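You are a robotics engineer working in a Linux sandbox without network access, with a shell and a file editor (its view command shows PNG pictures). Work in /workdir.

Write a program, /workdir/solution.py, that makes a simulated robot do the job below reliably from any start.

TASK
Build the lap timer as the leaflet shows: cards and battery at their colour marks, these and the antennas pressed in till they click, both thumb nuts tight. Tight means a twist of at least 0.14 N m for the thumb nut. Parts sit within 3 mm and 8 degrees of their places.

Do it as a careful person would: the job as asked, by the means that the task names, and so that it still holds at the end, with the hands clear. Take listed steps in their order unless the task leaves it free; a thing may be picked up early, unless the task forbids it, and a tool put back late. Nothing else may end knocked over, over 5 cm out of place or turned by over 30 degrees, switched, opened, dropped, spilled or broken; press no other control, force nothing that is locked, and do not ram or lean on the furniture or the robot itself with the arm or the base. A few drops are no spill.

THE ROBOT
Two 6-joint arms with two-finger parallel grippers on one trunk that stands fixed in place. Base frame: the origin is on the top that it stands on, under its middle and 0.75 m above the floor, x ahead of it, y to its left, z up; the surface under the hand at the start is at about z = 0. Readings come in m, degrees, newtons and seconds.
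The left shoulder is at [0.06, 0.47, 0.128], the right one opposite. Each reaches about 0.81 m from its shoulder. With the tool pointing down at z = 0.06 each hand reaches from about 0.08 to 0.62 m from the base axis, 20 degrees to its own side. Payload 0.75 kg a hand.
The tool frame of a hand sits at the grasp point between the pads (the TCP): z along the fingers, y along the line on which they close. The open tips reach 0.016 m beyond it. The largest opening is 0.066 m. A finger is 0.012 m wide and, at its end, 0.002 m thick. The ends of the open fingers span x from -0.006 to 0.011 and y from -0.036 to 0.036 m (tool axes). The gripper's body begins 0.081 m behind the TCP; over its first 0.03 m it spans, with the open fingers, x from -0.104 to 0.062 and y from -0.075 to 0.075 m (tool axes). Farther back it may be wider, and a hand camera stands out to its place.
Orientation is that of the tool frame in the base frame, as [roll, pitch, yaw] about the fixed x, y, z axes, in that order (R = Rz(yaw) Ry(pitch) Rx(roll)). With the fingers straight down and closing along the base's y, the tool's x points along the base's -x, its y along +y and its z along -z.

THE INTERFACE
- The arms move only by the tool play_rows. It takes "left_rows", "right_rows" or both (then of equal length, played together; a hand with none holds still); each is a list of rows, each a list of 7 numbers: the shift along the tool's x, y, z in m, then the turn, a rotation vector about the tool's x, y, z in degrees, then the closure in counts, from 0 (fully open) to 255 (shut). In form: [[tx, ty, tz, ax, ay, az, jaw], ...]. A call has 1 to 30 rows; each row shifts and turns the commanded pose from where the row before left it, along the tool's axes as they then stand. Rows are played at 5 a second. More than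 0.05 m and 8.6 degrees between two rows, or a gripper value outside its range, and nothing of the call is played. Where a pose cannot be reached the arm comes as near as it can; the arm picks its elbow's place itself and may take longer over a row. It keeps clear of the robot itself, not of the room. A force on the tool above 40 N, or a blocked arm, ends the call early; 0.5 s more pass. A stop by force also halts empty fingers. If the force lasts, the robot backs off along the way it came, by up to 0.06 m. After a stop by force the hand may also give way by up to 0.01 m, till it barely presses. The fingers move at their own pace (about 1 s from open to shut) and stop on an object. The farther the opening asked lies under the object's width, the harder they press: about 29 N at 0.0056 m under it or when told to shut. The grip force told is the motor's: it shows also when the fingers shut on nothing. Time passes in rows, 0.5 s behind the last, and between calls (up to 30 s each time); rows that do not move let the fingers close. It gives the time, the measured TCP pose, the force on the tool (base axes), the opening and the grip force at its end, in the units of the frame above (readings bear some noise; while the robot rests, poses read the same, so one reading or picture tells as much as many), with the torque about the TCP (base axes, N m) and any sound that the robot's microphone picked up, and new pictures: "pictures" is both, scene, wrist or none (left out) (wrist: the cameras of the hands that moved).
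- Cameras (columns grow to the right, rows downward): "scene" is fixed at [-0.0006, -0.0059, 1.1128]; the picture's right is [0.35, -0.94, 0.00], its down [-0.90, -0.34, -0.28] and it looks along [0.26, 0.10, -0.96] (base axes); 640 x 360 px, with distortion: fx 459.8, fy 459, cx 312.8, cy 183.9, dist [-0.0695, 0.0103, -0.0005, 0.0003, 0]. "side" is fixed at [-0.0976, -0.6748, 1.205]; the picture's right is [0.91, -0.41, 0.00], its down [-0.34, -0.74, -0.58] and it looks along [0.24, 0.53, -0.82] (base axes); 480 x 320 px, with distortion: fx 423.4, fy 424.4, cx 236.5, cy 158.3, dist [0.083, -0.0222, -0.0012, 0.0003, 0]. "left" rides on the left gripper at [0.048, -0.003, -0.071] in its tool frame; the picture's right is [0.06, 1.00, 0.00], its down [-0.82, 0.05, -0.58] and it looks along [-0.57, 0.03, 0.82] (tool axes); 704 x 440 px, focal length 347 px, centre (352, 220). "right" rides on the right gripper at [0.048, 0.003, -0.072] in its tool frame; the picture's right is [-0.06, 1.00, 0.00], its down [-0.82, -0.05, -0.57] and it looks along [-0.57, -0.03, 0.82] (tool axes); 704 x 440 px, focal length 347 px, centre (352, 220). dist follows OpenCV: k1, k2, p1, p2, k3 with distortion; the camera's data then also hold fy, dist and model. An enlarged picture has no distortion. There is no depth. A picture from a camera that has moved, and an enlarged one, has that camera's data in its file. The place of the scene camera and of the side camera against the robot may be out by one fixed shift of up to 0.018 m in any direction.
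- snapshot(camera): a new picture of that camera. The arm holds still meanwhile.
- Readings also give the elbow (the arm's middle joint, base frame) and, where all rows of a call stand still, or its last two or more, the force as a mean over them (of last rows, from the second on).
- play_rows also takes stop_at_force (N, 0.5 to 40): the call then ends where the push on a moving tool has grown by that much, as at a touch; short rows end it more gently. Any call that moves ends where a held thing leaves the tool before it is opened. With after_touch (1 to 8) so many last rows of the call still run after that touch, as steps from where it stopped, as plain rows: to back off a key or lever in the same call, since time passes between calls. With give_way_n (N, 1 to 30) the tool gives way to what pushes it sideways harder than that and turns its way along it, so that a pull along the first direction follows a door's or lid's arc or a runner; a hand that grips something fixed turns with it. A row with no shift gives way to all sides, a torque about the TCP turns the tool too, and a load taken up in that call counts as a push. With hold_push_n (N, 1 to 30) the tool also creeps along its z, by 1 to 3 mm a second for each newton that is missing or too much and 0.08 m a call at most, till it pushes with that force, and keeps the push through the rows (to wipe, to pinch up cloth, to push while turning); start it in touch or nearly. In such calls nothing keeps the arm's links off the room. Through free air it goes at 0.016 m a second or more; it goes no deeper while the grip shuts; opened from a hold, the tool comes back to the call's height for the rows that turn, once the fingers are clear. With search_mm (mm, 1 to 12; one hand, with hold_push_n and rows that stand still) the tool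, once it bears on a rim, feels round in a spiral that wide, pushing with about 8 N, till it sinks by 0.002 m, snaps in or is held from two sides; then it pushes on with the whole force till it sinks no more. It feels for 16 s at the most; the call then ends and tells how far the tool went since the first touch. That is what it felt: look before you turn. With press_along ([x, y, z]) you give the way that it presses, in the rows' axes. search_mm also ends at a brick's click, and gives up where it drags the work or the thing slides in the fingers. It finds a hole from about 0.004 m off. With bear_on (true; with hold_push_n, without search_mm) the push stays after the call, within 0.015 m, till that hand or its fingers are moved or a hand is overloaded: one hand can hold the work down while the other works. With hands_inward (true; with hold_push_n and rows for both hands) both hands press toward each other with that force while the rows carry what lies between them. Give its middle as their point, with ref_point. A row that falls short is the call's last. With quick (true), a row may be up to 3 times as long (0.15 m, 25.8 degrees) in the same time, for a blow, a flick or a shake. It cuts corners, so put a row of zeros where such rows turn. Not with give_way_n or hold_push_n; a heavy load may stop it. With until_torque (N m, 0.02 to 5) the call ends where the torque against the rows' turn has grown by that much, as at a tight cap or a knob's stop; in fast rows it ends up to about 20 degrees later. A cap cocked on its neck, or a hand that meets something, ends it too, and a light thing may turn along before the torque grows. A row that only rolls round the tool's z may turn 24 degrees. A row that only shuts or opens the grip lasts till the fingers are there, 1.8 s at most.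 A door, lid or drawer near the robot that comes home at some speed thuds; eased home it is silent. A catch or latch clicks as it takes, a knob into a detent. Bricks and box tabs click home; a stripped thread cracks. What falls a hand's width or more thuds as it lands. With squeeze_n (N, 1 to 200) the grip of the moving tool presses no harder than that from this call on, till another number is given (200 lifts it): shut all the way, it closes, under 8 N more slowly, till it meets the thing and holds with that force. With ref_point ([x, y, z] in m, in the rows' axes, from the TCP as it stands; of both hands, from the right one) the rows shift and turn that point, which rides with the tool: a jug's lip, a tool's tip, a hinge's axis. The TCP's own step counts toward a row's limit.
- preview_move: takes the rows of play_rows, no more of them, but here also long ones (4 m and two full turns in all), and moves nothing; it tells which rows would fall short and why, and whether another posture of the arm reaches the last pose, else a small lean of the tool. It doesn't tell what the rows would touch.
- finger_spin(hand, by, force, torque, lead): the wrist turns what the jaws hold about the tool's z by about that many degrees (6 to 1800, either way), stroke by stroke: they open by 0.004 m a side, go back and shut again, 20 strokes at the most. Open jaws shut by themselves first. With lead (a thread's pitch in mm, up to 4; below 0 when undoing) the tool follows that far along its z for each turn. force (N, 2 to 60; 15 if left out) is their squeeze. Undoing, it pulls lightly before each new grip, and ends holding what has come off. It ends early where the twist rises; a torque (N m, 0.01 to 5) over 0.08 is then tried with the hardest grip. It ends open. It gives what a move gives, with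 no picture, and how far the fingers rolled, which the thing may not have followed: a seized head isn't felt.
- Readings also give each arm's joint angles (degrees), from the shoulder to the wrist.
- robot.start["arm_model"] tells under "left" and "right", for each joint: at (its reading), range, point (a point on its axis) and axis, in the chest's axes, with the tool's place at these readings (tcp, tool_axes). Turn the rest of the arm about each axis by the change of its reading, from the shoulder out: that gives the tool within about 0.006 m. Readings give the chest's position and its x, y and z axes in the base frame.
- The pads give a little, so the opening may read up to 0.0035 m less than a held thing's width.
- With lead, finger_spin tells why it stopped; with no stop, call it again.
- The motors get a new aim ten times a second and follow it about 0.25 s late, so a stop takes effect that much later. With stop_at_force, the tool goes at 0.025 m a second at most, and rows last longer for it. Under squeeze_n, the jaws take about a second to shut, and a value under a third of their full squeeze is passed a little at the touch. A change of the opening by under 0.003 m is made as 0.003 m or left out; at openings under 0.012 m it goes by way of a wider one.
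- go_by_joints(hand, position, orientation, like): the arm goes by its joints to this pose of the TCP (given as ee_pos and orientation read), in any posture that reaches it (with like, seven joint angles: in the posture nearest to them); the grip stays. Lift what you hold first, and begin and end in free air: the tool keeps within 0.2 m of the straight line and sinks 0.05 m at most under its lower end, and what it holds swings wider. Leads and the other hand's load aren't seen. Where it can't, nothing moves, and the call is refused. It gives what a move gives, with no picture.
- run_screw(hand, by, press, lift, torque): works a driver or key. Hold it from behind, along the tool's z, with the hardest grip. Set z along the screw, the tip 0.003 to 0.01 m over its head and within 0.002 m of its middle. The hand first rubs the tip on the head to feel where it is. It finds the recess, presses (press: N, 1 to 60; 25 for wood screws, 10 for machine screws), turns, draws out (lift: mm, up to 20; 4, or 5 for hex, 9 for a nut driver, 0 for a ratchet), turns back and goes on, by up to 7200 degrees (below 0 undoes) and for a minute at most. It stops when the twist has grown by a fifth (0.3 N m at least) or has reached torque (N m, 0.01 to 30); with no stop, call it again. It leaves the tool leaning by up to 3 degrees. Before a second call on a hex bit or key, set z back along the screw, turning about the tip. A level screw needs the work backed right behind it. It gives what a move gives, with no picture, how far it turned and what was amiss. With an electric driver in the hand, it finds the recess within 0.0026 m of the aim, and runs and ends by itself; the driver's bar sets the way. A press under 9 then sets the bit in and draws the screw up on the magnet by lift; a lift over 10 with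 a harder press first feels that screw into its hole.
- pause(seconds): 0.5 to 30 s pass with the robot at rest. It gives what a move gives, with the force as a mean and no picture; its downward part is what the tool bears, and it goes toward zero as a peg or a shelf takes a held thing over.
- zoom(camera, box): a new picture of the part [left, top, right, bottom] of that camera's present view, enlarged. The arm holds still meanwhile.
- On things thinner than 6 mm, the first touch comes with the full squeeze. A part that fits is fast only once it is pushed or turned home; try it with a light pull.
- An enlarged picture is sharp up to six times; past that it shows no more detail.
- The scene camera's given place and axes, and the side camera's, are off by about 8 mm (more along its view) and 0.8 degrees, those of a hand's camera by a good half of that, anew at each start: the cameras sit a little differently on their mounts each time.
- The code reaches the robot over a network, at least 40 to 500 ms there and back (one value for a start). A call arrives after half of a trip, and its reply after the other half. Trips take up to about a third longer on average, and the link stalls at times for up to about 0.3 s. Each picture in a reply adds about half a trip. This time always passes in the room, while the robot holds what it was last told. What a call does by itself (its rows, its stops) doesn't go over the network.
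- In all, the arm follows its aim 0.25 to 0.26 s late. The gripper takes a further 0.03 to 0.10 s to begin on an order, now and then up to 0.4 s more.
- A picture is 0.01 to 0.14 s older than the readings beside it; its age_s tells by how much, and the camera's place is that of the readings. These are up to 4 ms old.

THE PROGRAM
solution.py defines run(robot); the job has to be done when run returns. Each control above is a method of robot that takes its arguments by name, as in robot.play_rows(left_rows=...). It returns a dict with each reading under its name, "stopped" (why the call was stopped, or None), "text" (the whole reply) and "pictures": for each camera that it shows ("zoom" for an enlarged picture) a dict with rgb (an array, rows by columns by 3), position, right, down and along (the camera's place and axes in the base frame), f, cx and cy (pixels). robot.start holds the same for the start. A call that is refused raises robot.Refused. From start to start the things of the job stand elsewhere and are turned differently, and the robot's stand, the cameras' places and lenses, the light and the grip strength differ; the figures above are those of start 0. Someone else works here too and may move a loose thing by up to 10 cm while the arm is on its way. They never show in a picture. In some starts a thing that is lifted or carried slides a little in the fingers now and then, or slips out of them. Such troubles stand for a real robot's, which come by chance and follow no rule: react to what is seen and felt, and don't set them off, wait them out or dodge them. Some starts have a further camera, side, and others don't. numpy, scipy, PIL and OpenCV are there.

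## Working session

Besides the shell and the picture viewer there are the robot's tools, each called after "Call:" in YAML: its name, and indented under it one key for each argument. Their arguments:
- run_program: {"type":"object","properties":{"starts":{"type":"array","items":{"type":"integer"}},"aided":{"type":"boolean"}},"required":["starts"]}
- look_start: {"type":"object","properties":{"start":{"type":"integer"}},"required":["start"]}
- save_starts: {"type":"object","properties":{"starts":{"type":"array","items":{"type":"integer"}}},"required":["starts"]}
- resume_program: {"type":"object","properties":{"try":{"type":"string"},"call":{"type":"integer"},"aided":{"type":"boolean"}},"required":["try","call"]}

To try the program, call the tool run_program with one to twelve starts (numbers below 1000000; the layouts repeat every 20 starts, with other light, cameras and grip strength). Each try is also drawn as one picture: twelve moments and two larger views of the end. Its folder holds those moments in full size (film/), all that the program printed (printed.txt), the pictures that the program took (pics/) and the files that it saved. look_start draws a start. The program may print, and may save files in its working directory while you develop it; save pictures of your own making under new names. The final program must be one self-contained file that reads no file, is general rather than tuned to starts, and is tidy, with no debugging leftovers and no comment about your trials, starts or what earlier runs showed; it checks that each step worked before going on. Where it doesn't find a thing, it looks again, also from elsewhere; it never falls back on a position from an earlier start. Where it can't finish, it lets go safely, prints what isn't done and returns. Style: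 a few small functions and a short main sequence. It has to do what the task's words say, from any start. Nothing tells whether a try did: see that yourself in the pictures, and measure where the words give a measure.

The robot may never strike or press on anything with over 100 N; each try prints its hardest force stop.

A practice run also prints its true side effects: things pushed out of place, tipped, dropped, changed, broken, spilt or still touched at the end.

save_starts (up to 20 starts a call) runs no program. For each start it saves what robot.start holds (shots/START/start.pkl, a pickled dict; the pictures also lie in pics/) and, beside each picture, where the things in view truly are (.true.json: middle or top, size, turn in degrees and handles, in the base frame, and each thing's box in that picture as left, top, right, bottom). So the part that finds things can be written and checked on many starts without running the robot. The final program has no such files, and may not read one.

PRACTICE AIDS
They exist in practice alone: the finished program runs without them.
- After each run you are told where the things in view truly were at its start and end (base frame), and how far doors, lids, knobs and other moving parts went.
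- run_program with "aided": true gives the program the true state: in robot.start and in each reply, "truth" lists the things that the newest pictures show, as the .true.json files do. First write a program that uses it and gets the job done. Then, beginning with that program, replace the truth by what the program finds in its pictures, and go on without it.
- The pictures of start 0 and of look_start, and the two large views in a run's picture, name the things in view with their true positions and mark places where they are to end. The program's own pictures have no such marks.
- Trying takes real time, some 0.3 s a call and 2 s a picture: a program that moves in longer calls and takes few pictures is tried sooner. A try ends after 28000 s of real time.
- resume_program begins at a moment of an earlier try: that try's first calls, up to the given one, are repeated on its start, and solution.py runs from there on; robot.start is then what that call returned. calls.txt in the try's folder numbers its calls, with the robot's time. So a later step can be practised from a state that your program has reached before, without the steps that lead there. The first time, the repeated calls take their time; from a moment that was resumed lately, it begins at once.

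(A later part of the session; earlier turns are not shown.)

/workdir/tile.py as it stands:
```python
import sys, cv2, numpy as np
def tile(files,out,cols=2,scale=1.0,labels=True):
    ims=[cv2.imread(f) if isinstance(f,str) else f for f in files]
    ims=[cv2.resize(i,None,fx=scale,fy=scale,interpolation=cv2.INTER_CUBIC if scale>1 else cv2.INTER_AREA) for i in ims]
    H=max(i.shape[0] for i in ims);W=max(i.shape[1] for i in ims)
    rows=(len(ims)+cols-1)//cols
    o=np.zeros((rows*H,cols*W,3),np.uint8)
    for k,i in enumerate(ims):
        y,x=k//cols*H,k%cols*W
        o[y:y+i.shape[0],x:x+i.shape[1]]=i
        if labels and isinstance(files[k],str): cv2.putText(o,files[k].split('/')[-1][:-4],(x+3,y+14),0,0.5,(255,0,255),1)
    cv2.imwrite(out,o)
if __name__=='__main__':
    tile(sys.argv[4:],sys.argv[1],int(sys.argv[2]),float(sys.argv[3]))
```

```bash
cd /workdir && cat src/8_finding.py src/6_planning.py && cat dev.py tp.py tq.py
```

```text
# ---------------------------------------------------------------- finding things

NUDGES = np.array(list(itertools.product((-4, 0, 4), repeat=2)))
LOOKOUTS = (0.2, 0.12), (0.36, 0.33), (0.17, 0.3), (0.36, 0.1)


def levelled(rgb):
    """A picture with its brightness bent so that the table has a middle tone."""
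    value, table = rgb.max(2) / 255, likeness(rgb / 255, "table") > 0.5
    power = np.clip(np.log(0.62) / np.log(0.99 * np.median(value[table])), 0.7, 1.8) if table.mean() > 0.03 else 1
    return np.float32(rgb * np.maximum(value, 0.02)[..., None] ** (power - 1))


def overview(cell):
    """The scene camera's picture, enlarged piece by piece and put together."""
    height, width = cell.scene_size
    boxes = [[i * width // 3, j * height // 3, (i + 1) * width // 3, (j + 1) * height // 3]
             for i in range(3) for j in range(3)]
    tiles = [cell.call("zoom", camera="scene", box=box)["pictures"]["zoom"] for box in boxes]
    middle = tiles[4]
    whole = dict(middle, rgb=np.zeros((3 * height, 3 * width, 3), np.float32), cx=middle["cx"] + width,
                 cy=middle["cy"] + height)
    for tile in tiles:
        scale = whole["f"] / tile["f"]
        x, y = (whole[c] - 0.5 - scale * (tile[c] - 0.5) for c in ("cx", "cy"))
        cv2.warpAffine(levelled(tile["rgb"]), np.array([[scale, 0, x], [0, scale, y]]), (3 * width, 3 * height),
                       whole["rgb"], borderMode=cv2.BORDER_TRANSPARENT)
    return View(whole)


def rests_along(thing, eye, ray, floor):
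    """The poses, sorted by how it rests, that a thing may have if its spot of colour lies on a ray."""
    step = np.clip(12 * MM / norm(thing.high - thing.low), 3 * DEG, 15 * DEG)
    for rest in thing.rests:
        upright = rest[2, 2] > 0.99
        poses = shift(z=floor) @ turn("z", np.arange(0, 2 * np.pi / len(thing.spins) ** upright, step)) @ rest
        spots = (poses @ np.r_[thing.spot, 1])[:, :3]
        poses[:, :3, 3] += eye + ray * (spots[:, 2:] - eye[2]) / ray[2] - spots
        yield poses


def find(cell, view, camera, thing):
    """Where a thing rests, judged from the spots of its colour that no known thing explains; or None."""
    def merit(pose):
        score, most = view.match(thing.shape, inv(camera) @ pose, NUDGES)
        return score.max() / (most + 30)

    def refined(guess):
        axes = np.kron(np.eye(2), guess[:3, :3])
        fit = view.best_fit(thing.shape, inv(camera) @ guess, axes.T @ spread([6, 6, 2], [1, 1, 6]) @ axes)
        pose = camera @ fit.pose
        level = shift(*pose[:2, 3], guess[2, 3]) @ turn("z", heading_of(pose @ inv(guess))) @ frame(guess[:3, :3])
        return merit(pose) + fit.hits / (fit.count + 30) + 0.05 * (guess[2, 2] > 0.99), level

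    eye, guesses, loose = camera[:3, 3], [], isinstance(thing, Part)
    marks = apply(inv(camera) @ cell.belief.base(), [piece.points.mean(0) for piece in BASE[2:-2]])
    cell.screen(view, camera, thing)
    for ray, angle in view.spots(thing.colour, thing.spot_size / eye[2]):
        way = camera[:3, :3] @ ray
        distance = (apply(thing.rests[0], thing.spot) - eye)[2] / min(way[2], -1e-3)
        x, y, _ = eye + way * distance
        explained = (view.hidden(ray[None] * (distance + 5 * MM))[0]
                     or loose and norm(marks - ray * marks[:, 2:], axis=1).min() < 5 * MM)
        if -0.1 < x < 0.85 and abs(y) < 0.62 and 0.55 < angle * distance / thing.spot_size < 1.9 and not explained:
            guesses += [max(poses, key=merit) for poses in rests_along(thing, eye, way, loose * cell.floor_at(x, y))]
    quality, pose = max(map(refined, sorted(guesses, key=merit)[-8:]), key=lambda option: option[0], default=(0, None))
    return pose if quality > 0.54 else None


def find_base(cell, view, camera):
    """Finds the base together with the parts on it; the cover looks alike both ways, so then its heading is kept."""
    placed = [part for part in cell.parts if part.placed]
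    spots = [("blue", 14, CARD_SLOTS["blue"], 0.8, BOARD_TOP)]
    spots += [(part.colour, part.spot_size / MM, *apply(part.seat, part.spot) / MM) for part in placed[:6]]
    shape = BASE + [piece.placed(part.seat) for part in placed for piece in part.shape]
    pose = find(cell, view, camera(), Thing("base", shape, [resting(0)], 1, spots[-1]))
    if pose is not None:
        if cell.cover.placed and np.cos(heading_of(pose) - heading_of(cell.belief.base())) < 0:
            pose = pose @ cell.cover.seat @ cell.cover.spins[1] @ inv(cell.cover.seat)
        if norm(apply(pose - cell.belief.base(), BASE[0].corners), axis=1).max() > 8 * MM:
            cell.belief.restart("base", [*pose[:2, 3], heading_of(pose)], 900 * BASE_CREEP)
        cell.belief.loosen("base", 4 * BASE_CREEP)
        cell.belief.learn(view, shape, lambda: inv(camera()) @ cell.belief.base())
    cell.base_found = pose is not None


def search(cell, view, camera):
    """Looks in one view for each thing whose place is not known; camera gives the view's pose."""
    if cell.leaflet.pose is None:
        cell.leaflet.pose = find(cell, view, camera(), cell.leaflet)
    if not cell.base_found:
        find_base(cell, view, camera)
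    for part in cell.missing() if cell.base_found else ():
        part.pose = find(cell, view, camera(), part)


def survey(cell):
    """Finds everything afresh: with the scene camera, and what that leaves open with the hands' cameras."""
    for arm in cell.arms:
        cell.park(arm)
    view, cell.base_found = overview(cell), False
    for thing in (cell.leaflet, *cell.parts):
        thing.pose = None
    search(cell, view, lambda: view.told_pose @ from_vec(cell.belief.of("scene")))
    for (x, y), arm in itertools.product(LOOKOUTS, cell.arms):
        if cell.missing() or not cell.base_found:
            for q in viewpoints(cell, arm, (x, -arm.mirror * y, 0), 0.33, 1):
                cell.travel(arm, q)
                search(cell, cell.look(arm), arm.camera)
                cell.park(arm)
    if not cell.base_found:
        raise Failed("the base is not to be seen")
    cell.note_holders()


def calibrate(cell):
    """Learns the errors of both arms and their cameras from the fingers and from views of the base."""
    survey(cell)
    for arm in cell.arms:
        cell.belief.learn(cell.look(arm), finger_edges(arm.opening), lambda: inv(arm.eye()))
        for q in viewpoints(cell, arm, apply(cell.belief.base(), [0, 0, BOARD_TOP * MM]), 0.21, 5):
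            cell.travel(arm, q)
            cell.see_base(arm, cell.look(arm))
        cell.park(arm)
    cell.base_home = cell.belief.base()
# ---------------------------------------------------------------- planning

TRUNK_FOOT = np.array([[0, 0, 28, 57]]) * MM
ARM_FEET = np.array([(60, y, radius, top) for y in (470, -470) for radius, top in ((108, 85), (70, 160))]) * MM
FIXTURES = [(np.eye(4), (-300, -27, 0), (27, 27, 1000)),
            *((shift(y=y), (-900, -200, 0), (900, 200, 150)) for y in (0.82, -0.82))]


class Room:
    """Bodies that the arms and their loads keep clear of."""

    def __init__(self, cell, without, with_base=True):
        base = cell.belief.base()
        boxes = [*FIXTURES, *cell.holders.values()]
        boxes += [(pose, part.low / MM, part.high / MM) for part, pose in cell.known(without)
                  if with_base or not part.placed]
        if with_base:
            boxes += [(base, (-128, -56, 0), (128, 56, BOARD_TOP))]
        if not cell.cover.placed:
            boxes += [(base @ shift(x * MM, -18 * MM), (-3, -3, 0), (3, 3, STUD_TOP)) for x in STUDS]
        self.boxes = [(inv(T @ shift(*np.add(low, high) * MM / 2)), np.subtract(high, low) * MM / 2)
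                      for T, low, high in boxes]

    def gaps(self, balls):
        """The least gap from each set of balls to the table and to each body, body by body."""
        centres, radii = balls[..., :3], balls[..., 3]
        beyond = itertools.chain((abs(apply(back, centres)) - half for back, half in self.boxes),
                                 (np.stack([norm(centres[..., :2] - foot[:2], axis=-1), centres[..., 2]], -1) - foot[2:]
                                  for foot in ARM_FEET))
        return np.array([(centres[..., 2] - radii).min(-1), gap_between(balls, TRUNK_FOOT),
                         *((norm(b.clip(0), axis=-1) + b.max(-1).clip(max=0) - radii).min(-1) for b in beyond)])


def strain(q):
    """The cost of postures: it rises at full stretch and near the joints' limits, and is infinite beyond them."""
    margin, stretch = np.minimum(q - JOINT_LOW, JOINT_HIGH - q), ramp(q[..., 2], 62 * DEG, JOINT_LOW[2])
    return np.where(in_range(q), (ramp(margin, 12 * DEG, 0) ** 2).sum(-1) + 10 * stretch**2, np.inf)


def tucked(q):
    return np.r_[q[0], PARKED[1:5], q[5]]


def load_balls(cell, arm, q):
    """Balls for an arm and for what it carries."""
    balls = arm.balls(q, arm.opening)
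    if cell.belief.carrier is not arm:
        return balls
    return np.concatenate([balls, carry(arm.pose(q) @ cell.belief.held(), cell.work.balls)], -2)


def route(cell, arm, goal):
    """The way to the goal, as postures, that is short and keeps well clear."""
    room, start, other = Room(cell, cell.work if cell.belief.carrier else None), arm.q, cell.other(arm)

    def cost(stops):
        q = np.vstack([np.linspace(a, b, 2 + int(abs(b - a).max() / (3 * DEG))) for a, b in zip([start] + stops, stops)])
        balls = load_balls(cell, arm, q)
        gap = np.minimum(room.gaps(balls).min(0), gap_between(balls, other.balls(other.q, other.opening)))
        if gap.min() < min(gap[0], gap[-1], 5 * MM) - 3 * MM:
            return np.inf
        steps = norm(np.diff(balls[..., :3], axis=0), axis=-1).max(1)
        return 0.03 * len(stops) + steps @ (1 + 30 * ramp(gap[1:], 30 * MM, 0) ** 2)

    def at_level(q, level):
        return [arm.backed(q, level - arm.pose(q)[2, 3])] if level > arm.pose(q)[2, 3] + 10 * MM else []

    in_the_open = [arm.solve(shift(0.25, -arm.mirror * y, 0.19) @ DOWN)[:5] for y in (0.05, 0.25)]
    middles = [[], [tucked(start)], [tucked(goal)], [tucked(start), tucked(goal)],
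               *([np.r_[q, start[5]], np.r_[q, goal[5]]] for q in in_the_open)]
    ways = [at_level(start, level) + middle + at_level(goal, level) + [goal] for level in (0, 0.09, 0.13, 0.18)
            for middle in middles]
    costs = [cost(stops) for stops in ways]
    if np.isinf(min(costs)):
        raise Failed("there is no clear way for the arm")
    return ways[np.argmin(costs)]


def viewpoints(cell, arm, point, distance, count):
    """Postures, as unlike each other as may be, in which the hand's camera looks down at a point."""
    round_ = turn("z", np.arange(12) * np.pi / 6)
    slants = (round_[:, None] @ turn("y", np.array([0, 15, 30, 45]) * DEG)).reshape(-1, 1, 4, 4)
    cameras = shift(*point) @ slants @ round_ @ DOWN @ shift(z=-distance)
    q = arm.solve(cameras.reshape(-1, 4, 4) @ inv(arm.eye()))
    q = q[(strain(q) < 0.5) & (abs(q[:, 3]) < 60 * DEG)]
    q = q[Room(cell, None).gaps(arm.balls(q, OPEN)).min(0) > 45 * MM]
    chosen = list(q[np.argsort(arm.pose(q)[:, 2, 2] + (arm.pose(q) @ arm.eye())[:, 2, 2])[:1]])
    while 0 < len(chosen) < count:
        chosen.append(q[norm((q[:, None] - chosen) * [1, 1, 1, 1, 1, 0.4], axis=2).min(1).argmax()])
    return chosen


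class Planner:
    """Chooses hand and grip for a part, and what to do with it once it is held."""

    DETOUR = 3
    MEETINGS = np.array([frame(axes, (x, 0, 0.2)) for x in (0.22, 0.3)
                         for axes in Rotation.random(1500, random_state=0).as_matrix()])

    def __init__(self, cell, part):
        self.cell, self.part, self.room = cell, part, Room(cell, part)
        self.stopover_cost = self.DETOUR * (3 if part.clicks else 1)
        self.seating = {(arm, grip): self.seating_effort(arm, grip) for arm in cell.arms for grip in part.grips}

    def seating_effort(self, arm, grip):
        seats = self.cell.belief.base() @ self.part.seat @ shift(z=3 * MM) @ self.part.spins
        return self.effort(arm, grip, seats, self.part.rim + self.part.hover + 2 * MM)

    def effort(self, arm, grip, poses, lift=25 * MM):
        """How awkward it is to hold the part at each pose and to lift it straight up from there."""
        T = poses @ grip.tool
        q = arm.solve(np.array([T, shift(z=lift) @ T]))
        cost = (strain(q).mean(0) + (np.arccos(-T[:, 2, 2].clip(-1, 1)) / (45 * DEG)) ** 2 + ramp(T[:, 2, 0], 0, -1)
                + (norm((T - arm.shoulder)[:, :2, 3], axis=1) / 0.7) ** 2 + grip.cost)
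        cost[abs(T[:, 2, 1]) > 0.4] = np.inf
        able = np.isfinite(cost)
        if able.any():
            gaps = self.room.gaps(arm.balls(q[:, able], grip.opening)).min(1)
            cost[able] += np.where(gaps.min(0) > 0, 2 * (ramp(gaps, 10 * MM, 0) ** 2).sum(0), np.inf)
        return cost

    def first_hold(self):
        """The arm, the grip and the part's pose, turned to suit that grip."""
        poses = self.part.pose @ self.part.spins
        efforts = {hold: self.effort(*hold, poses) for hold in self.seating}
        costs = {hold: effort.min() + self.seating[hold].min() for hold, effort in efforts.items()}
        for hold in sorted(efforts, key=lambda hold: efforts[hold].min()):
            if efforts[hold].min() + self.DETOUR < min(costs.values()):
                costs[hold] = efforts[hold].min() + self.onward(*hold)[0]
        best = min(costs, key=costs.get)
        if np.isinf(costs[best]):
            raise Failed(f"no hand can take the {self.part.name} to its place")
        return *best, poses[efforts[best].argmin()]

    def onward(self, arm, grip):
        """The cheapest next step with the part held so: its cost, its action and that action's arguments."""
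        seating = self.seating_effort(arm, grip)
        options = [(seating.min(), insert, (arm, self.part.spins[seating.argmin()]))]
        if seating.min() > self.DETOUR and self.part.clicks:
            options += self.handovers(arm, grip)
        if min(option[0] for option in options) > self.stopover_cost:
            options += self.stopovers(arm, grip)
        return min(options, key=lambda option: option[0])

    def handovers(self, giver, grip):
        taker, options = self.cell.other(giver), []
        for new in sorted(self.part.grips, key=lambda new: self.seating[taker, new].min())[:16]:
            T = inv(grip.tool) @ self.part.spins @ new.tool
            gaps = np.min([gap_between(carry(T @ shift(z=-back), hand_balls(width)), hand_balls(grip.opening))
                           for width, back in ((new.width, 0), (new.opening, 0), (new.opening, 15 * MM))], 0)
            cost = self.DETOUR + self.seating[taker, new].min() + 3 * ramp(gaps.max(), 10 * MM, 0) ** 2
            if gaps.max() > 2 * MM:
                options.append((cost, hand_over, (giver, new, self.part.spins[gaps.argmax()])))
        return options

    def meeting(self, giver, held, tool):
        """The giver's posture for a handover; held is the part in its hand, tool the taker's in the part's axes."""
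        taker = self.cell.other(giver)
        a, b = giver.solve(self.MEETINGS @ inv(held)), taker.solve(self.MEETINGS @ tool)
        cost = strain(a) + strain(b) + strain(taker.solve(self.MEETINGS @ tool @ shift(z=-60 * MM)))
        cost += np.nan_to_num(a[:, 3] ** 2 + b[:, 3] ** 2 + 0.1 * (a[:, 5] ** 2 + b[:, 5] ** 2))
        for k in np.argsort(cost)[:40]:
            if np.isfinite(cost[k]) and self.room.gaps(np.vstack([giver.balls(a[k], OPEN),
                                                                  taker.balls(b[k], OPEN)])).min() > 30 * MM:
                return a[k]
        raise Failed("the hands have no place to meet")

    def free_spots(self, axes):
        """Free places on the table for the part, tilted like these axes and turned any way."""
        balls = carry(frame(axes), self.part.balls)
        grid = np.array([shift(x, y, -balls[:, 2].min()) for x in np.arange(0.14, 0.5, 0.02)
                         for y in np.arange(-0.3, 0.31, 0.02)])
        poses = (grid[:, None] @ turn("z", np.arange(24) * np.pi / 12)).reshape(-1, 4, 4)
        lower = balls[balls[:, 2] < balls[:, 2].min() + 15 * MM]
        return poses[self.room.gaps(carry(poses, lower))[1:].min(0) > 15 * MM] @ frame(axes)

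    def spots(self):
        return self.free_spots(np.eye(3))

    def from_spots(self):
        holds = sorted(self.seating, key=lambda hold: self.seating[hold].min())[:4]
        return np.min([self.effort(*hold, self.spots) + self.seating[hold].min() for hold in holds], 0)

    def stopovers(self, arm, grip):
        best = np.argsort(self.from_spots)[:400]
        costs = self.stopover_cost + self.effort(arm, grip, self.spots[best]) - grip.cost + self.from_spots[best]
        return [(costs.min(), set_down, (arm, self.spots[best[costs.argmin()]]))] if len(best) else []
"""development shim: logging, overlays, checkpoints"""
import sys,os,pickle,time,traceback,json
sys.path.insert(0,'/workdir')
import core
from core import *
from dbg import show,mmdeg
class S: txt=None; n=0; k=0; t=0; truth={}; last=None; pics=True; cell=None
def say(*a): print(f'{S.n:4d}',*a,file=S.txt)
def r1(v): return ' '.join('%.1f'%x for x in np.ravel(v))
_call=Cell.call
def call(s,control,**kw):
    S.n+=1
    try: r=_call(s,control,**kw)
    except Failed as e: S.n-=1; say('note refused' if 'found no way' in str(e) else 'REFUSED '+control+str(e)[:300]); raise
    if 'time' in r: S.t=r['time']; S.last=r
    for t in r.get('truth',[]): S.truth.setdefault(t['name'],{})[S.n,len(S.truth.get(t['name'],{}))]=t
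    d={k:v for k,v in r.items() if k!='pictures'}; d.update(call=control,kw=kw,n=S.n); pickle.dump(d,S.pk); S.pk.flush()
    if 'until_torque' in kw:
        a=[a for a in s.arms if a.name+'_rows' in kw][0]; say('   twist Tz',r[a.name+'_torque'][2],'w',r[a.name+'_gripper_width'],r[a.name+'_grip_force'],'nut at',r1((inv(a.pose())@s.belief.part())[:3,3]/MM))
    if r.get('stopped') or r.get('heard'): say('  !',control,r.get('stopped') or '',r.get('heard') or '')
    return r
Cell.call=call
_learn=Belief.learn
def learn(s,view,shape,fn,name=None,*a,**kw):
    fits=[]; bf=view.best_fit
    args=[]
    def spy(*a): args.append(a); fits.append(bf(*a)); return fits[-1]
    view.best_fit=spy; g=fn(); ok=_learn(s,view,shape,fn,name,*a,**kw); del view.best_fit
    T=fn(); f=min(fits,key=lambda f:norm(to_vec(inv(T)@f.pose)*[1,1,1,.02,.02,.02]))
    tag='base' if shape[0] is BASE[0] else 'fingers' if not isinstance(shape[0],Solid) else 'cover' if shape is COVER else 'part'
    say(f'   see {tag} {f.hits}/{f.count}',"" if ok else "BAD",'J%d'%(f is not fits[0]) if len(fits)>1 else '',r1(mmdeg(inv(g)@f.pose)),'| res',r1(mmdeg(inv(T)@f.pose)))
    if S.pics and view.image.shape[1]<1000: cv2.imwrite(f'd{S.n:04d}_{tag}.jpg',show(view,[(shape,f.pose)],1.5),[1,80])
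    if view.image.shape[1]<1000 and (f.share<.62 or f is not fits[0]): pickle.dump((np.uint8(view.image*255+.5),view.focal,view.centre,view.blockers,args),open(f'f{S.n:04d}_{tag}.pk','wb'))
    return ok
Belief.learn=learn
def wrap(name,describe=lambda *a:''):
    f=getattr(core,name)
    def g(*a,**k):
        say(f't{S.t:.0f}',name.upper(),describe(*a)); return f(*a,**k)
    setattr(core,name,g)
def gr(T): return f'tilt{np.arccos(min(1,-T[2,2]))/DEG:.0f}'
wrap('take',lambda c,a,g,p:f'{c.work.name} {a.name} w{g.width/MM:.0f} {gr(p@g.tool)} at {r1(p[:3,3]/MM)}')
for n in ('hand_over','set_down','insert','calibrate','tighten','stand_back','make_room','give_up'):
    if hasattr(core,n): wrap(n)
_survey=core.survey
def survey(cell):
    say(f't{S.t:.0f} SURVEY'); _survey(cell)
    say('  base',r1(cell.belief.of('base')/[MM,MM,DEG]),'|',' '.join(f"{p.name[:2]}{'' if P[2,2]>.9 else '_'}({P[0,3]/MM:.0f},{P[1,3]/MM:.0f})" for p,P in cell.known(None) if not p.placed),'missing',[p.name for p in cell.missing()])
core.survey=survey
_over=core.overview
def overview(cell):
    v=_over(cell); cv2.imwrite(f'd{S.n:04d}_over.jpg',(v.image[:,:,::-1]*255).astype(np.uint8),[1,80]); return v
core.overview=overview
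def where(cell):
    b=cell.belief; P=inv(b.base()@cell.work.seat)@b.part(); return r1(P[:3,3]/MM)+' tilt %.1f'%(np.arccos(min(1,P[2,2]))/DEG)
_land=Approach.land
def land(s,T):
    _land(s,T); say('   land',r1((s.arm.pose()-T)[:3,3]/MM))
Approach.land=land
_press=Approach.press
def press(s,T,point,force):
    _press(s,T,point,force); say('   press',force,where(s.arm.cell),'F',r1(S.last[s.arm.name+'_contact_force']))
Approach.press=press
_grip=Arm.grip
def grip(s,o,*a,**k):
    _grip(s,o,*a,**k)
    if not o: say('   shut %.1f'%(s.opening/MM))
Arm.grip=grip
_release=core.release
def release(cell,arm):
    P=_release(cell,arm); say('   released',where(cell)); return P
core.release=release
_tighten=core.tighten
def tighten(cell):
    checkpoint(cell,'n%d'%cell.parts.index(cell.work)); _tighten(cell)
core.tighten=tighten
def nuts():
    return [(t['centre'],t['yaw']) for t in S.last.get('truth',[]) if t['name'] in('timer base','thumb nut') and t['centre'][2]>.02]
_stroke=core.stroke
def stroke(cell,arm,roll,rows,limit,*a):
    r=_stroke(cell,arm,roll,rows,limit,*a)
    say('  stroke',limit,'turned %.0f of %d'%(abs(arm.q[5]-roll)/DEG,sum(rows)),r); return r
core.stroke=stroke
_see_work=Cell.see_work
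def see_work(s,arm,view):
    _see_work(s,arm,view)
    if s.work.placed and s.work.slack: say('   nut',where(s),nuts())
Cell.see_work=see_work
def checkpoint(cell,tag):
    r=cell.robot; cell.robot=None; pickle.dump((cell,S.n,S.t),open(f'ck_{tag}.pk','wb')); cell.robot=r; say(f't{S.t:.0f} CHECKPOINT',tag)
_fit=core.fit
def fit(cell,part):
    if not part.done(): checkpoint(cell,cell.parts.index(part))
    if cell.parts.index(part)>=S.stop: raise KeyboardInterrupt
    _fit(cell,part)
core.fit=fit
_Failed=Failed.__init__ #
def finit(s,*a): _Failed(s,*a); 'found no way' in str(a) or say('FAILED',*[str(x)[:200] for x in a])
Failed.__init__=finit
def begin(stop=99,pics=True):
    S.txt=open('log.txt','w',buffering=1); S.pk=open('log.pk','wb'); S.stop=stop; S.pics=pics
def restore(robot,path):
    cell,S.n,S.t=pickle.load(open('/workdir/runs/'+path,'rb')); cell.robot=robot
    fresh=Cell.__new__(Cell); 
    for p,f in zip(cell.parts,[*map(card, CARD_SLOTS), battery(), cover(), *map(nut, range(2)), *map(antenna, range(4))]):
        p.__dict__.update({n:x for n,x in f.__dict__.items() if n not in('pose','placed','slack','shape')}); p.shape=f.shape
    for a in cell.arms:
        if not hasattr(a,'lens'): a.lens=View(pickle.load(open('/workdir/shots/0/start.pkl','rb'))['pictures'][a.name])
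    cell.base_home=getattr(cell,'base_home',cell.belief.base()); cell.leaflet.shape=LEAFLET; cell.scene_size=(360,640)
    say('resumed at',S.t,robot.start['time']); return cell
def guarded(f,*a):
    try: f(*a)
    except KeyboardInterrupt: say('STOP')
    except Failed as e: say('GAVE UP',e)
    except Exception: traceback.print_exc(file=S.txt)
    say(f't{S.t:.0f} END')
"""true offset of the held part at each press"""
import sys,re,numpy as np
from rd import load
from core import *
SEAT={'red':(-80,-18),'yellow':(-44,-18),'blue':(-8,-18),'orange':(28,-18),'battery':(72,-18)}
run=sys.argv[1]; L=load(run); cur=None
for l in open(f'runs/{run}/log.txt'):
    w=l.split()
    if 'TAKE' in l:
        cur=w[3]
        if len(sys.argv)>2 and cur not in sys.argv[2:]: cur=None
        elif cur in SEAT: print(' '.join(w[3:]))
    if 'SURVEY' in l and cur in SEAT: print('survey')
    if len(w)>2 and w[1]=='press' and w[2]=='8' and cur in SEAT:
        tr=L[int(w[0])].get('truth',[]); b=[t for t in tr if t['name']=='timer base']
        if not b: print(w[0],'no base'); continue
        B=shift(*b[0]['centre'][:2])@turn('z',b[0]['yaw']*DEG)@shift(*np.array(SEAT[cur])*MM)
        c=min([t for t in tr if ('battery' if cur=='battery' else 'card') in t['name']],key=lambda t:norm(np.array(t['centre'][:2])-B[:2,3]))
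        p=apply(inv(B),c['centre'])/MM
        print(' ',w[0],'est',*w[3:8],'| true %.1f %.1f z%.0f'%tuple(p),'yaw',(c['yaw']-b[0]['yaw']+45)%90-45,'tilt',c['tilt'],'F',*w[9:12],'base',b[0]['centre'][:2],b[0]['yaw'])
import sys,numpy as np
from rd import load
from core import *
SEAT={'red':(-80,-18),'yellow':(-44,-18),'blue':(-8,-18),'orange':(28,-18),'battery':(72,-18)}
run,cur,a,b=sys.argv[1:5]; L=load(run); hand=sys.argv[5] if len(sys.argv)>5 else 'left'
for n in range(int(a),int(b)):
    d=L[n]; tr=d.get('truth',[]); bb=[t for t in tr if t['name']=='timer base']
    cs=[t for t in tr if ('battery' if cur=='battery' else 'card') in t['name']]
    if not cs or hand+'_ee_pos' not in d: continue
    c=min(cs,key=lambda t:norm(np.array(t['centre'])-d[hand+'_ee_pos']))
    s=''
    if bb:
        B=shift(*bb[0]['centre'][:2])@turn('z',bb[0]['yaw']*DEG)@shift(*np.array(SEAT[cur])*MM); s='%.0f %.0f z%.0f'%tuple(apply(inv(B),c['centre'])/MM)+' tcp %.1f %.1f %.1f'%tuple(apply(inv(B),d[hand+'_ee_pos'])/MM)
    print(n,d['call'][:2],'P' if d['kw'].get('pictures') else '',s,'tilt',c['tilt'],'F%.0f'%d[hand+'_contact_force'][2],end=' | ')
    if n%3==0: print()
```

```bash
cd /workdir && cat src/4_parts.py src/3_vision.py
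```

```text
# ---------------------------------------------------------------- the parts (origin: middle of the face they sit on)

CARD_SLOTS = {"red": -80, "yellow": -44, "blue": -8, "orange": 28}
SOCKETS, STUDS = (-81, -27, 27, 81), (-112, 112)
PLATE_TOP, BOARD_TOP, HOLDER_TOP, COVER_HEIGHT, STUD_TOP = 16.0, 17.7, 14.0, 39.0, 62.5

MARKS = [patch(72, -38, 17.5, 26, 7.6, "red"),
         *(patch(x, y, 17.5, 20, 8.4, colour) for colour, x in CARD_SLOTS.items() for y in (-36.8, 0.8))]

BASE = [block((-128, 128), (-56, 56), (0, PLATE_TOP - 0.5)), patch(0, -18, 17.1, 208, 48, "green", 4), *MARKS,
        *(disc(x, 38, 16.3, size, colour) for x in SOCKETS for size, colour in ((14.4, "brass"), (5.8, "dark"))),
        *(lathe(x, -18, [(4.3, PLATE_TOP), (4.3, STUD_TOP)]) for x in STUDS)]

BATTERY = [block((-11, 11), (-12.4, 22), (0.1, 29.9), "dark", 1.7), block((-11, 11), (-22, -12.4), (0, 30), "red", 1.7),
           *(lathe(0, y, [(size, 0), (size, -6), (size - 1.5, -7)], "brass") for y, size in ((-9.5, 4.1), (9.5, 2.6)))]

COVER = [block((-122, 122), (-29, 29), (0, COVER_HEIGHT), "any", 0.5),
         *(patch(11 * i, 11 * j, 39.1, 11, 11, "dark", 3.5) for i in range(-7, 8) for j in (-1, 0, 1) if (i + j) % 2),
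         *(disc(x, 0, 39.1, 6.1, "any") for x in STUDS)]

NUT = [lathe(0, 0, [(18.8, 0), (20, 0.6), (20, 12.4), (18.8, 13)], "brass"), disc(0, 0, 13.1, 6.2, "any")]

ANTENNA = [lathe(0, 0, [(16, 49.3), (18, 50.3), (18, 63.3), (13, 66)], "purple"),
           lathe(0, 0, [(5.8, 10.7), (5.8, 49.3)], "dark"), lathe(0, 0, [(11.5, 0), (11.5, 10.7)], "brass"),
           lathe(0, 0, [(4, -8), (4, 0)])]


LEAFLET = [block((-210, 210), (0, 305), (-40, -1)), patch(0, 154, 0, 420, 302, "table", 8).inverted(),
           disc(-114, 129, 0, 24, "tan"), *(disc(x, 80, 0, 7, "purple") for x in (124, 143, 162, 181))]


def card_shape(colour):
    shields = [patch(-side * 11, 0, 4.55, 14, 22, colour).inverted().placed(turn("y", side * np.pi / 2))
               for side in (1, -1)]
    return [block((-4.05, 4.05), (-16.9, 16.9), (0, 30), colour, 0.9), block((-4.5, 4.5), (-11, 11), (4, 18)),
            block((-1.5, 1.5), (-11, 11), (-7, 0)), *shields]


class Grip:
    """A way to hold a part: the tool's pose in the part's axes, the width between the pads and how poor it is."""

    def __init__(self, tool, width, cost=0.0):
        self.tool, self.width, self.cost = tool, width, cost
        self.opening = min(width + 16 * MM, OPEN)


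def grips(point, headings, angles, width, cost=0.0, shallow=0):
    """Grips with the pads at a point; at heading 0 they close along y, and the angle turns the hand about that line."""
    return [Grip(shift(*np.multiply(point, MM)) @ turn("z", heading * DEG) @ turn("y", (180 + angle) * DEG)
                 @ shift(*-PAD) @ shift(z=-shallow * MM), width * MM, cost) for heading in headings for angle in angles]


class Thing:
    """A shape, the poses in which it can rest, its symmetric turns, and its spot: colour, size, x, y, z."""

    def __init__(self, name, shape, rests, spins, spot):
        self.name, self.shape, self.rests = name, shape, rests
        self.colour, self.spot_size, self.spot = spot[0], spot[1] * MM, np.multiply(spot[2:], MM)
        self.spins = turn("z", np.arange(spins) * 2 * np.pi / spins)
        self.low, self.high = extent(shape)
        self.pose, self.placed = None, False


class Part(Thing):
    """A thing with a seat on the base, which it meets at the height rim, lowered from hover above that."""

    def __init__(self, looks, seat, grips, rim, hover=12, clicks=True, holder=(25, 25)):
        super().__init__(*looks)
        self.seat, self.rim, self.hover = shift(*np.multiply(seat, MM)), rim * MM, hover * MM
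        self.grips, self.clicks, self.holder, self.balls = grips, clicks, holder, box_balls(self.low, self.high)
        self.slack = self.shape is NUT

    def done(self):
        return self.placed and not self.slack


def resting(height, axis="y", angle=0):
    return shift(z=height * MM) @ turn(axis, angle * DEG)


ENDS, FACES = (0, 180), (90, -90)
NEAR_UPRIGHT, ASLANT = (0, 15, -15, 30, -30, 45, -45), (60, -60, 90, -90)


def card(colour):
    by_view_of_face = ((0, -15, -30, -45), 0), ((30,), 0.2), ((15, 45), 0.6)
    ways = [grip for angles, cost in by_view_of_face for grip in grips((0, 0, 20), ENDS, angles, 33.8, cost)]
    ways += grips((0, 0, 20), FACES, NEAR_UPRIGHT + ASLANT, 9, 0.6)
    ways += grips((0, 0, 15), ENDS, (45, -45) + ASLANT, 33.8, 1, 4)
    looks = colour + " card", card_shape(colour), [resting(HOLDER_TOP), resting(4.5, "y", 90)], 2, (colour, 22, 0, 0, 17)
    return Part(looks, (CARD_SLOTS[colour], -18, BOARD_TOP), ways, 7, holder=(62, 25))


def battery():
    ways = (grips((0, 0, 21), ENDS, NEAR_UPRIGHT, 44, 0.2) + grips((0, 0, 21), FACES, NEAR_UPRIGHT, 22)
            + grips((0, 0, 13), ENDS, ASLANT + (75, -75, 105, -105, 120, -120, 180), 44, 0.5) + grips((0, 0, 13), FACES, ASLANT, 22, 0.5))
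    rests = [resting(HOLDER_TOP), resting(30, "y", 180),
             *(resting(height, axis, angle) for height, axis in ((11, "y"), (22, "x")) for angle in (90, -90))]
    return Part(("battery", BATTERY, rests, 1, ("red", 21, 0, -17, 15)), (72, -18, BOARD_TOP), ways, 7)


def cover():
    ways = [grip for x in (0, 10, -10) for grip in grips((x, 0, 28), ENDS, (0, 15, -15, -30, -45), 58, abs(x) / 20)]
    return Part(("cover", COVER, [resting(0)], 2, ("dark", 58, 0, 0, 39)), (0, -18, PLATE_TOP), ways, 10.5, 38, False)


def nut(number):
    looks = f"thumb nut {number + 1}", NUT, [resting(0), resting(10, "y", 90)], 12, ("brass", 19, 0, 0, 6.5)
    return Part(looks, (STUDS[number], -18, PLATE_TOP + COVER_HEIGHT), grips((0, 0, 10), [0], NEAR_UPRIGHT, 20), 7.5,
                clicks=False)


def antenna(number):
    by_view_of_foot = ((0, -15), 0), ((15, -30), 0.5), ((30, 45, -45, *ASLANT), 2)
    ways = [grip for angles, cost in by_view_of_foot for grip in grips((0, 0, 56.5), [0], angles, 18, cost)]
    ways += grips((0, 0, 5.3), [0], (90, -90), 11.5, 1, 2)
    looks = f"antenna {number + 1}", ANTENNA, [resting(HOLDER_TOP), resting(5.75, "y", 86.3)], 12, ("purple", 19, 0, 0, 57)
    return Part(looks, (SOCKETS[number], 38, PLATE_TOP), ways, 8)
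# ---------------------------------------------------------------- vision

HUES = {"red": (3, 12), "orange": (24, 11), "yellow": (52, 12), "blue": (220, 22), "purple": (278, 25),
        "brass": (39, 14), "tan": (37, 12), "green": (125, 40)}


def likeness(rgb, colour, lenient=True):
    """How well each pixel fits a named colour, from 0 to 1. Leniently, brass may glare and black have a cast."""
    hsv = cv2.cvtColor(np.ascontiguousarray(rgb, np.float32), cv2.COLOR_RGB2HSV)
    hue, saturation, value = np.moveaxis(hsv, -1, 0)
    if colour == "dark":
        return ramp(value, 0.55, 0.4) * ramp(saturation * value - 0.05 * lenient, 0.11, 0.05)
    if colour == "table":
        return ramp(abs(hue - 118), 60, 48) * ramp(saturation, 0.04, 0.1)
    middle, width = HUES[colour]
    off = abs((hue - middle + 180) % 360 - 180)
    like = ramp(off, width + 6, width - 2) * ramp(saturation, 0.22, 0.38) * ramp(value, 0.15, 0.3)
    if lenient and colour == "brass":
        return np.maximum(like, ramp(value, 0.78, 0.86) * np.maximum(ramp(hue, 70, 62), ramp(saturation, 0.17, 0.13)))
    return like


class View:
    """One picture. Poses of things are given in the camera's axes."""

    def __init__(self, picture):
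        self.image = picture["rgb"].astype(np.float32) / 255
        self.focal, self.centre = picture["f"], np.array([picture["cx"], picture["cy"]]) - 0.5
        axes = np.array([picture["right"], picture["down"], picture["along"]]).T
        self.told_pose = frame(Rotation.from_matrix(axes).as_matrix(), picture["position"])
        self.blockers, self.maps = [], {}

    def pixels(self, T, points):
        seen = apply(T, points)
        return seen[..., :2] / np.maximum(seen[..., 2:], 1e-3) * self.focal + self.centre

    def screen(self, things):
        """Takes note of the poses and shapes of what may hide things."""
        self.blockers = [(inv(T), body, self.pixels(T, body.corners)) for T, shape in things for body in shape
                         if isinstance(body, Solid)]

    def hidden(self, points):
        uv, hidden = self.pixels(np.eye(4), points), np.zeros(len(points), bool)
        for back, body, corners in self.blockers:
            near = ((uv > corners.min(0) - 4) & (uv < corners.max(0) + 4)).all(1)
            if near.any():
                hidden[near] |= body.hides(back[:3, 3], apply(back, points[near]), 0.7 * MM)
        return hidden

    def colour_map(self, colour):
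        if colour not in self.maps:
            self.maps[colour] = cv2.GaussianBlur(likeness(cv2.GaussianBlur(self.image, (0, 0), 0.8), colour), (0, 0), 2)
        return self.maps[colour]

    def spots(self, colour, angle):
        """Rays to the middles of the spots of a colour, and their sizes as angles; angle is the size looked for."""
        blurred = cv2.GaussianBlur(self.colour_map(colour), (0, 0), angle * self.focal / 11)
        for level in (0.15, 0.32):
            _, _, stats, middles = cv2.connectedComponentsWithStats(np.uint8(blurred > level))
            rays = np.c_[(middles[1:] - self.centre) / self.focal, np.ones(len(middles) - 1)]
            yield from zip(rays, np.sqrt(stats[1:, cv2.CC_STAT_AREA]) / self.focal)

    def border(self, part, T):
        """Points on a part's border as seen from here, and the outward way at each in the picture."""
        if isinstance(part, Solid):
            uv = self.pixels(T, part.corners)
            ring = cv2.convexHull(uv.astype(np.float32), returnPoints=False)[:, 0]
            ring = np.r_[ring, ring[0]]
            steps = np.diff(uv[ring], axis=0)
            way = np.r_[0, np.cumsum(norm(steps, axis=1))]
            at = np.linspace(1e-6, way[-1], int(np.clip(way[-1] / 3, 12, 120)), endpoint=False)
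            points = np.stack([np.interp(at, way, c) for c in part.corners[ring].T], 1)
            along, outward = steps[np.searchsorted(way, at) - 1], self.pixels(T, points) - uv.mean(0)
        else:
            visible = unit(inv(T)[:3, 3] - part.points) @ part.facing > 0.3
            points, way_out = part.points[visible], part.outward[visible] * 1e-4
            uv = self.pixels(T, points)
            along = self.pixels(T, points + np.cross(part.facing, way_out)) - uv
            outward = self.pixels(T, points + way_out) - uv
        across = unit(along[:, ::-1] * [1, -1])
        return points, across * np.sign((across * outward).sum(1))[:, None]

    def samples(self, shape, T):
        """The border points of a shape that are in plain view, their outward ways and their colours."""
        parts = [k for k, part in enumerate(shape) if part.colour]
        borders = [self.border(shape[k], T) for k in parts]
        points, across = (np.vstack(a) for a in zip(*borders))
        owner = np.repeat(parts, [len(b[0]) for b in borders])
        uv, eye = self.pixels(T, points), inv(T)[:3, 3]
        free = (uv > 3).all(1) & (uv < np.array(self.image.shape[1::-1]) - 4).all(1) & (apply(T, points)[:, 2] > 0.02)
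        for k, part in enumerate(shape):
            if isinstance(part, Solid):
                free &= (owner == k) | ~part.hides(eye, points, -0.2 * MM)
        free &= ~self.hidden(apply(T, points))
        return points[free], across[free], np.array([part.colour or "" for part in shape])[owner[free]]

    def edges(self, uv, across, colours, reach):
        """For each point, how far out the picture's edge of that colour lies, and how sure that is."""
        t = np.arange(-reach - 4, reach + 4.01, 0.5)
        line, sideways = uv[:, None] + t[:, None] * across[:, None], (across[:, ::-1] * [1, -1])[:, None]
        profile = sum(cv2.remap(self.image, (line + s * sideways).astype(np.float32), None, cv2.INTER_LINEAR,
                                borderMode=cv2.BORDER_REPLICATE) for s in (-1, 0, 1)) / 3
        slope, light_slope = (norm(gaussian_filter1d(p, 1.4, axis=1, order=1), axis=2) for p in (profile, profile**2.6))
        score = (slope >= np.roll(slope, 1, 1)) & (slope > np.roll(slope, -1, 1)) & (abs(t) <= reach)
        score = score * slope / (slope + 0.03) * np.exp(-0.5 * (t / reach) ** 2)
        for colour in set(colours) - {"any"}:
            inside, outside = (likeness(profile[colours == colour], colour, lenient) for lenient in (True, False))
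            outside = np.minimum(np.roll(outside, -4, 1), np.roll(outside, -7, 1))
            score[colours == colour] *= np.roll(inside, 4, 1) * (1 - 0.85 * outside)
        rows, best = np.arange(len(uv)), score.argmax(1)
        near = (best[:, None] + np.arange(-2, 3)).clip(1, len(t) - 2)
        peak = near[rows, light_slope[rows[:, None], near].argmax(1)]
        a, b, c = (light_slope[rows, peak + k] for k in (-1, 0, 1))
        fine = (0.25 * (a - c) / np.minimum(a - 2 * b + c, -1e-9)).clip(-0.4, 0.4)
        return t[peak] + fine, ramp(score[rows, best], 0.1, 0.4)

    def match(self, shape, T, moves=np.zeros((1, 2))):
        """How well the colours fit a pose, for each of some moves across the picture, and the most they could."""
        points, across, colours = self.samples(shape, T)
        uv, score = self.pixels(T, points), np.zeros(len(moves))
        for colour, side in itertools.product(set(colours) - {"any"}, (1, -1)):
            probes = (moves[:, None] + (uv - 3 * side * across)[colours == colour]).astype(np.float32)
            score += side * cv2.remap(self.colour_map(colour), probes, None, cv2.INTER_LINEAR).sum(1)
        return score, (colours != "any").sum()

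    def slide(self, shape, T, span):
        """Moves a pose across the picture, by up to span pixels, to where the colours fit best."""
        moves = np.array(list(itertools.product(np.arange(-span, span + 1.0, 3), repeat=2)))
        move = moves[((1 + self.match(shape, T, moves)[0]) * (1 - 0.2 * (moves**2).sum(1) / span**2)).argmax()]
        return shift(*move * T[2, 3] / self.focal) @ T

    def fit(self, shape, guess, doubt, start=None, reaches=(12, 8, 5, 3, 2, 2)):
        """Lays a shape's borders on the picture's edges; doubt is the covariance of the guess."""
        T, prior = guess if start is None else start, inv(doubt)
        for reach in reaches:
            points, across, colours = self.samples(shape, T)
            if len(points) < 8:
                return Fit(T, doubt, 0, 8)
            uv = self.pixels(T, points)
            offset, sure = self.edges(uv, across, colours, reach)
            goal = uv + offset[:, None] * across
            for scale in np.array([1, 0.5, 0.25, 0.25]) * reach:
                miss, seen = ((goal - self.pixels(T, points)) * across).sum(1), apply(T, points)
                pull = self.focal / seen[:, 2:] * np.c_[across, -(across * seen[:, :2]).sum(1) / seen[:, 2]] @ T[:3, :3]
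                J = np.c_[pull, np.cross(points, pull)]
                weight = sure / (1 + (miss / max(scale, 0.7)) ** 2) ** 2 / max(1.5, scale) ** 2
                H = J.T @ (weight[:, None] * J) + prior
                T = T @ from_vec(np.linalg.solve(H, J.T @ (weight * miss) - prior @ to_vec(inv(guess) @ T)))
        hits = int(((sure > 0.3) & (abs(miss) < 1.3)).sum())
        return Fit(T, inv(H), hits, len(points))

    def noise(self, shape, T):
        """Covariance of a fit's steady errors: blurred edges make a small thing's distance and turn unsure."""
        low, high = extent(shape)
        sizes, distance = np.sort(high - low), norm(T[:3, 3])
        blur = 1.5 * distance / self.focal
        ray = np.r_[T[:3, 3] @ T[:3, :3], 0, 0, 0] * blur / sizes[1]
        return spread(0.3 * blur / MM, blur / sizes[2] / DEG) + np.outer(ray, ray)

    def best_fit(self, shape, guess, doubt):
        """A fit that searches as widely as the guess is doubtful."""
        span = 3 * np.sqrt(np.trace(doubt[:3, :3])) * self.focal / norm(guess[:3, 3])
        fits = [self.fit(shape, guess, doubt, reaches=(8, 5, 3, 2, 2))]
        if span > 12:
            fits += [self.fit(shape, guess, doubt, self.slide(shape, shift(z=depth * MM) @ guess, min(span, 90)),
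                              (20, 12, 8, 5, 3, 2, 2)) for depth in (-12, 0, 12)]
        return max(fits, key=lambda fit: fit.hits)


class Fit:
    """A fitted pose, its covariance, and how many of how many border points met an edge."""

    def __init__(self, pose, doubt, hits, count):
        self.pose, self.doubt, self.hits, self.count, self.share = pose, doubt, hits, count, hits / count
        self.good = hits > 6 + 0.35 * count
```

```bash
cd /workdir && sed -n '/^ 35[0-9] /,/^ 42[0-9] /p' runs/031_start227/log.txt | grep -v land | cut -c1-200 | head -40; ls runs/031_start227 | grep -E 'd03[6-9]|d040' | tr '\n' ' '; python3 tile.py v/a.png 2 0.55 runs/031_start227/d0369_part.jpg runs/031_start227/d0385_part.jpg runs/031_start227/d0401_part.jpg runs/031_start227/d0459_part.jpg
```

```text
 353    press 4 -0.8 1.4 1.0 tilt 0.5 F 0.1 4.0 1.4
 358    see cover 276/280   0.5 -1.6 0.0 0.2 -0.4 0.0 | res 0.0 -0.0 0.0 0.0 -0.0 -0.0
 358    released 0.2 1.2 -0.6 tilt 0.0
 358 t504 CHECKPOINT 6
 358 t504 TAKE thumb nut 1 left w20 tilt15 at 231.4 558.0 -0.0
 364    see part 32/65  J0 13.9 -13.7 1.0 1.4 -1.4 0.6 | res -0.1 -0.1 1.3 1.4 -1.4 0.2
 369    see part 31/92 BAD J0 -0.3 -0.2 1.7 -0.7 -1.0 0.3 | res -0.3 -0.2 1.7 -0.7 -1.0 0.3
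 369 FAILED the thumb nut 1 is not where it was
 369 t518 STAND_BACK 
 372 t521 SURVEY
 382    see base 560/614   0.4 0.6 -1.5 -0.3 0.1 -0.0 | res 0.1 0.3 -1.3 -0.2 0.1 -0.0
 382   base 241.5 -27.2 -15.5 | le_(426,-113) th(231,558) th(271,-293) an(346,-428) an(342,-332) an(340,-284) an(344,-380) missing []
 382 t523 TAKE thumb nut 1 left w20 tilt15 at 231.3 558.0 -0.0
 385    see part 26/78 BAD J0 -1.4 -0.5 -0.9 0.2 0.0 -0.3 | res -1.4 -0.5 -0.9 0.2 0.0 -0.3
 385 FAILED the thumb nut 1 is not where it was
 385 t553 STAND_BACK 
 388 t557 SURVEY
 398    see base 559/614   0.1 0.3 -1.4 -0.2 0.1 -0.0 | res 0.1 0.3 -1.2 -0.1 0.0 -0.0
 398   base 241.6 -27.2 -15.5 | le_(426,-113) th(232,559) th(271,-293) an(346,-428) an(340,-284) an(342,-332) an(344,-380) missing []
 398 t559 TAKE thumb nut 1 left w20 tilt30 at 231.7 558.6 -0.0
 401    see part 31/76 BAD J0 1.1 -6.0 -2.6 0.1 0.8 -0.5 | res 1.1 -6.0 -2.6 0.1 0.8 -0.5
 401 FAILED the thumb nut 1 is not where it was
 401 t589 STAND_BACK 
 404 t592 SURVEY
 414    see base 559/614   0.1 0.3 -1.2 -0.2 0.1 -0.0 | res 0.1 0.3 -1.1 -0.1 0.0 -0.0
 414   base 241.6 -27.2 -15.5 | le_(426,-113) th(232,559) th(271,-293) an(346,-428) an(342,-332) an(340,-284) an(344,-380) missing []
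 414 t594 TAKE thumb nut 1 left w20 tilt30 at 231.6 558.9 -0.0
 417    see part 41/84  J0 15.4 4.8 3.4 -1.7 2.0 0.2 | res -2.0 -0.1 2.6 -1.6 2.0 0.0
d0364_part.jpg d0369_part.jpg d0382_over.jpg d0385_part.jpg d0398_over.jpg d0401_part.jpg 
```

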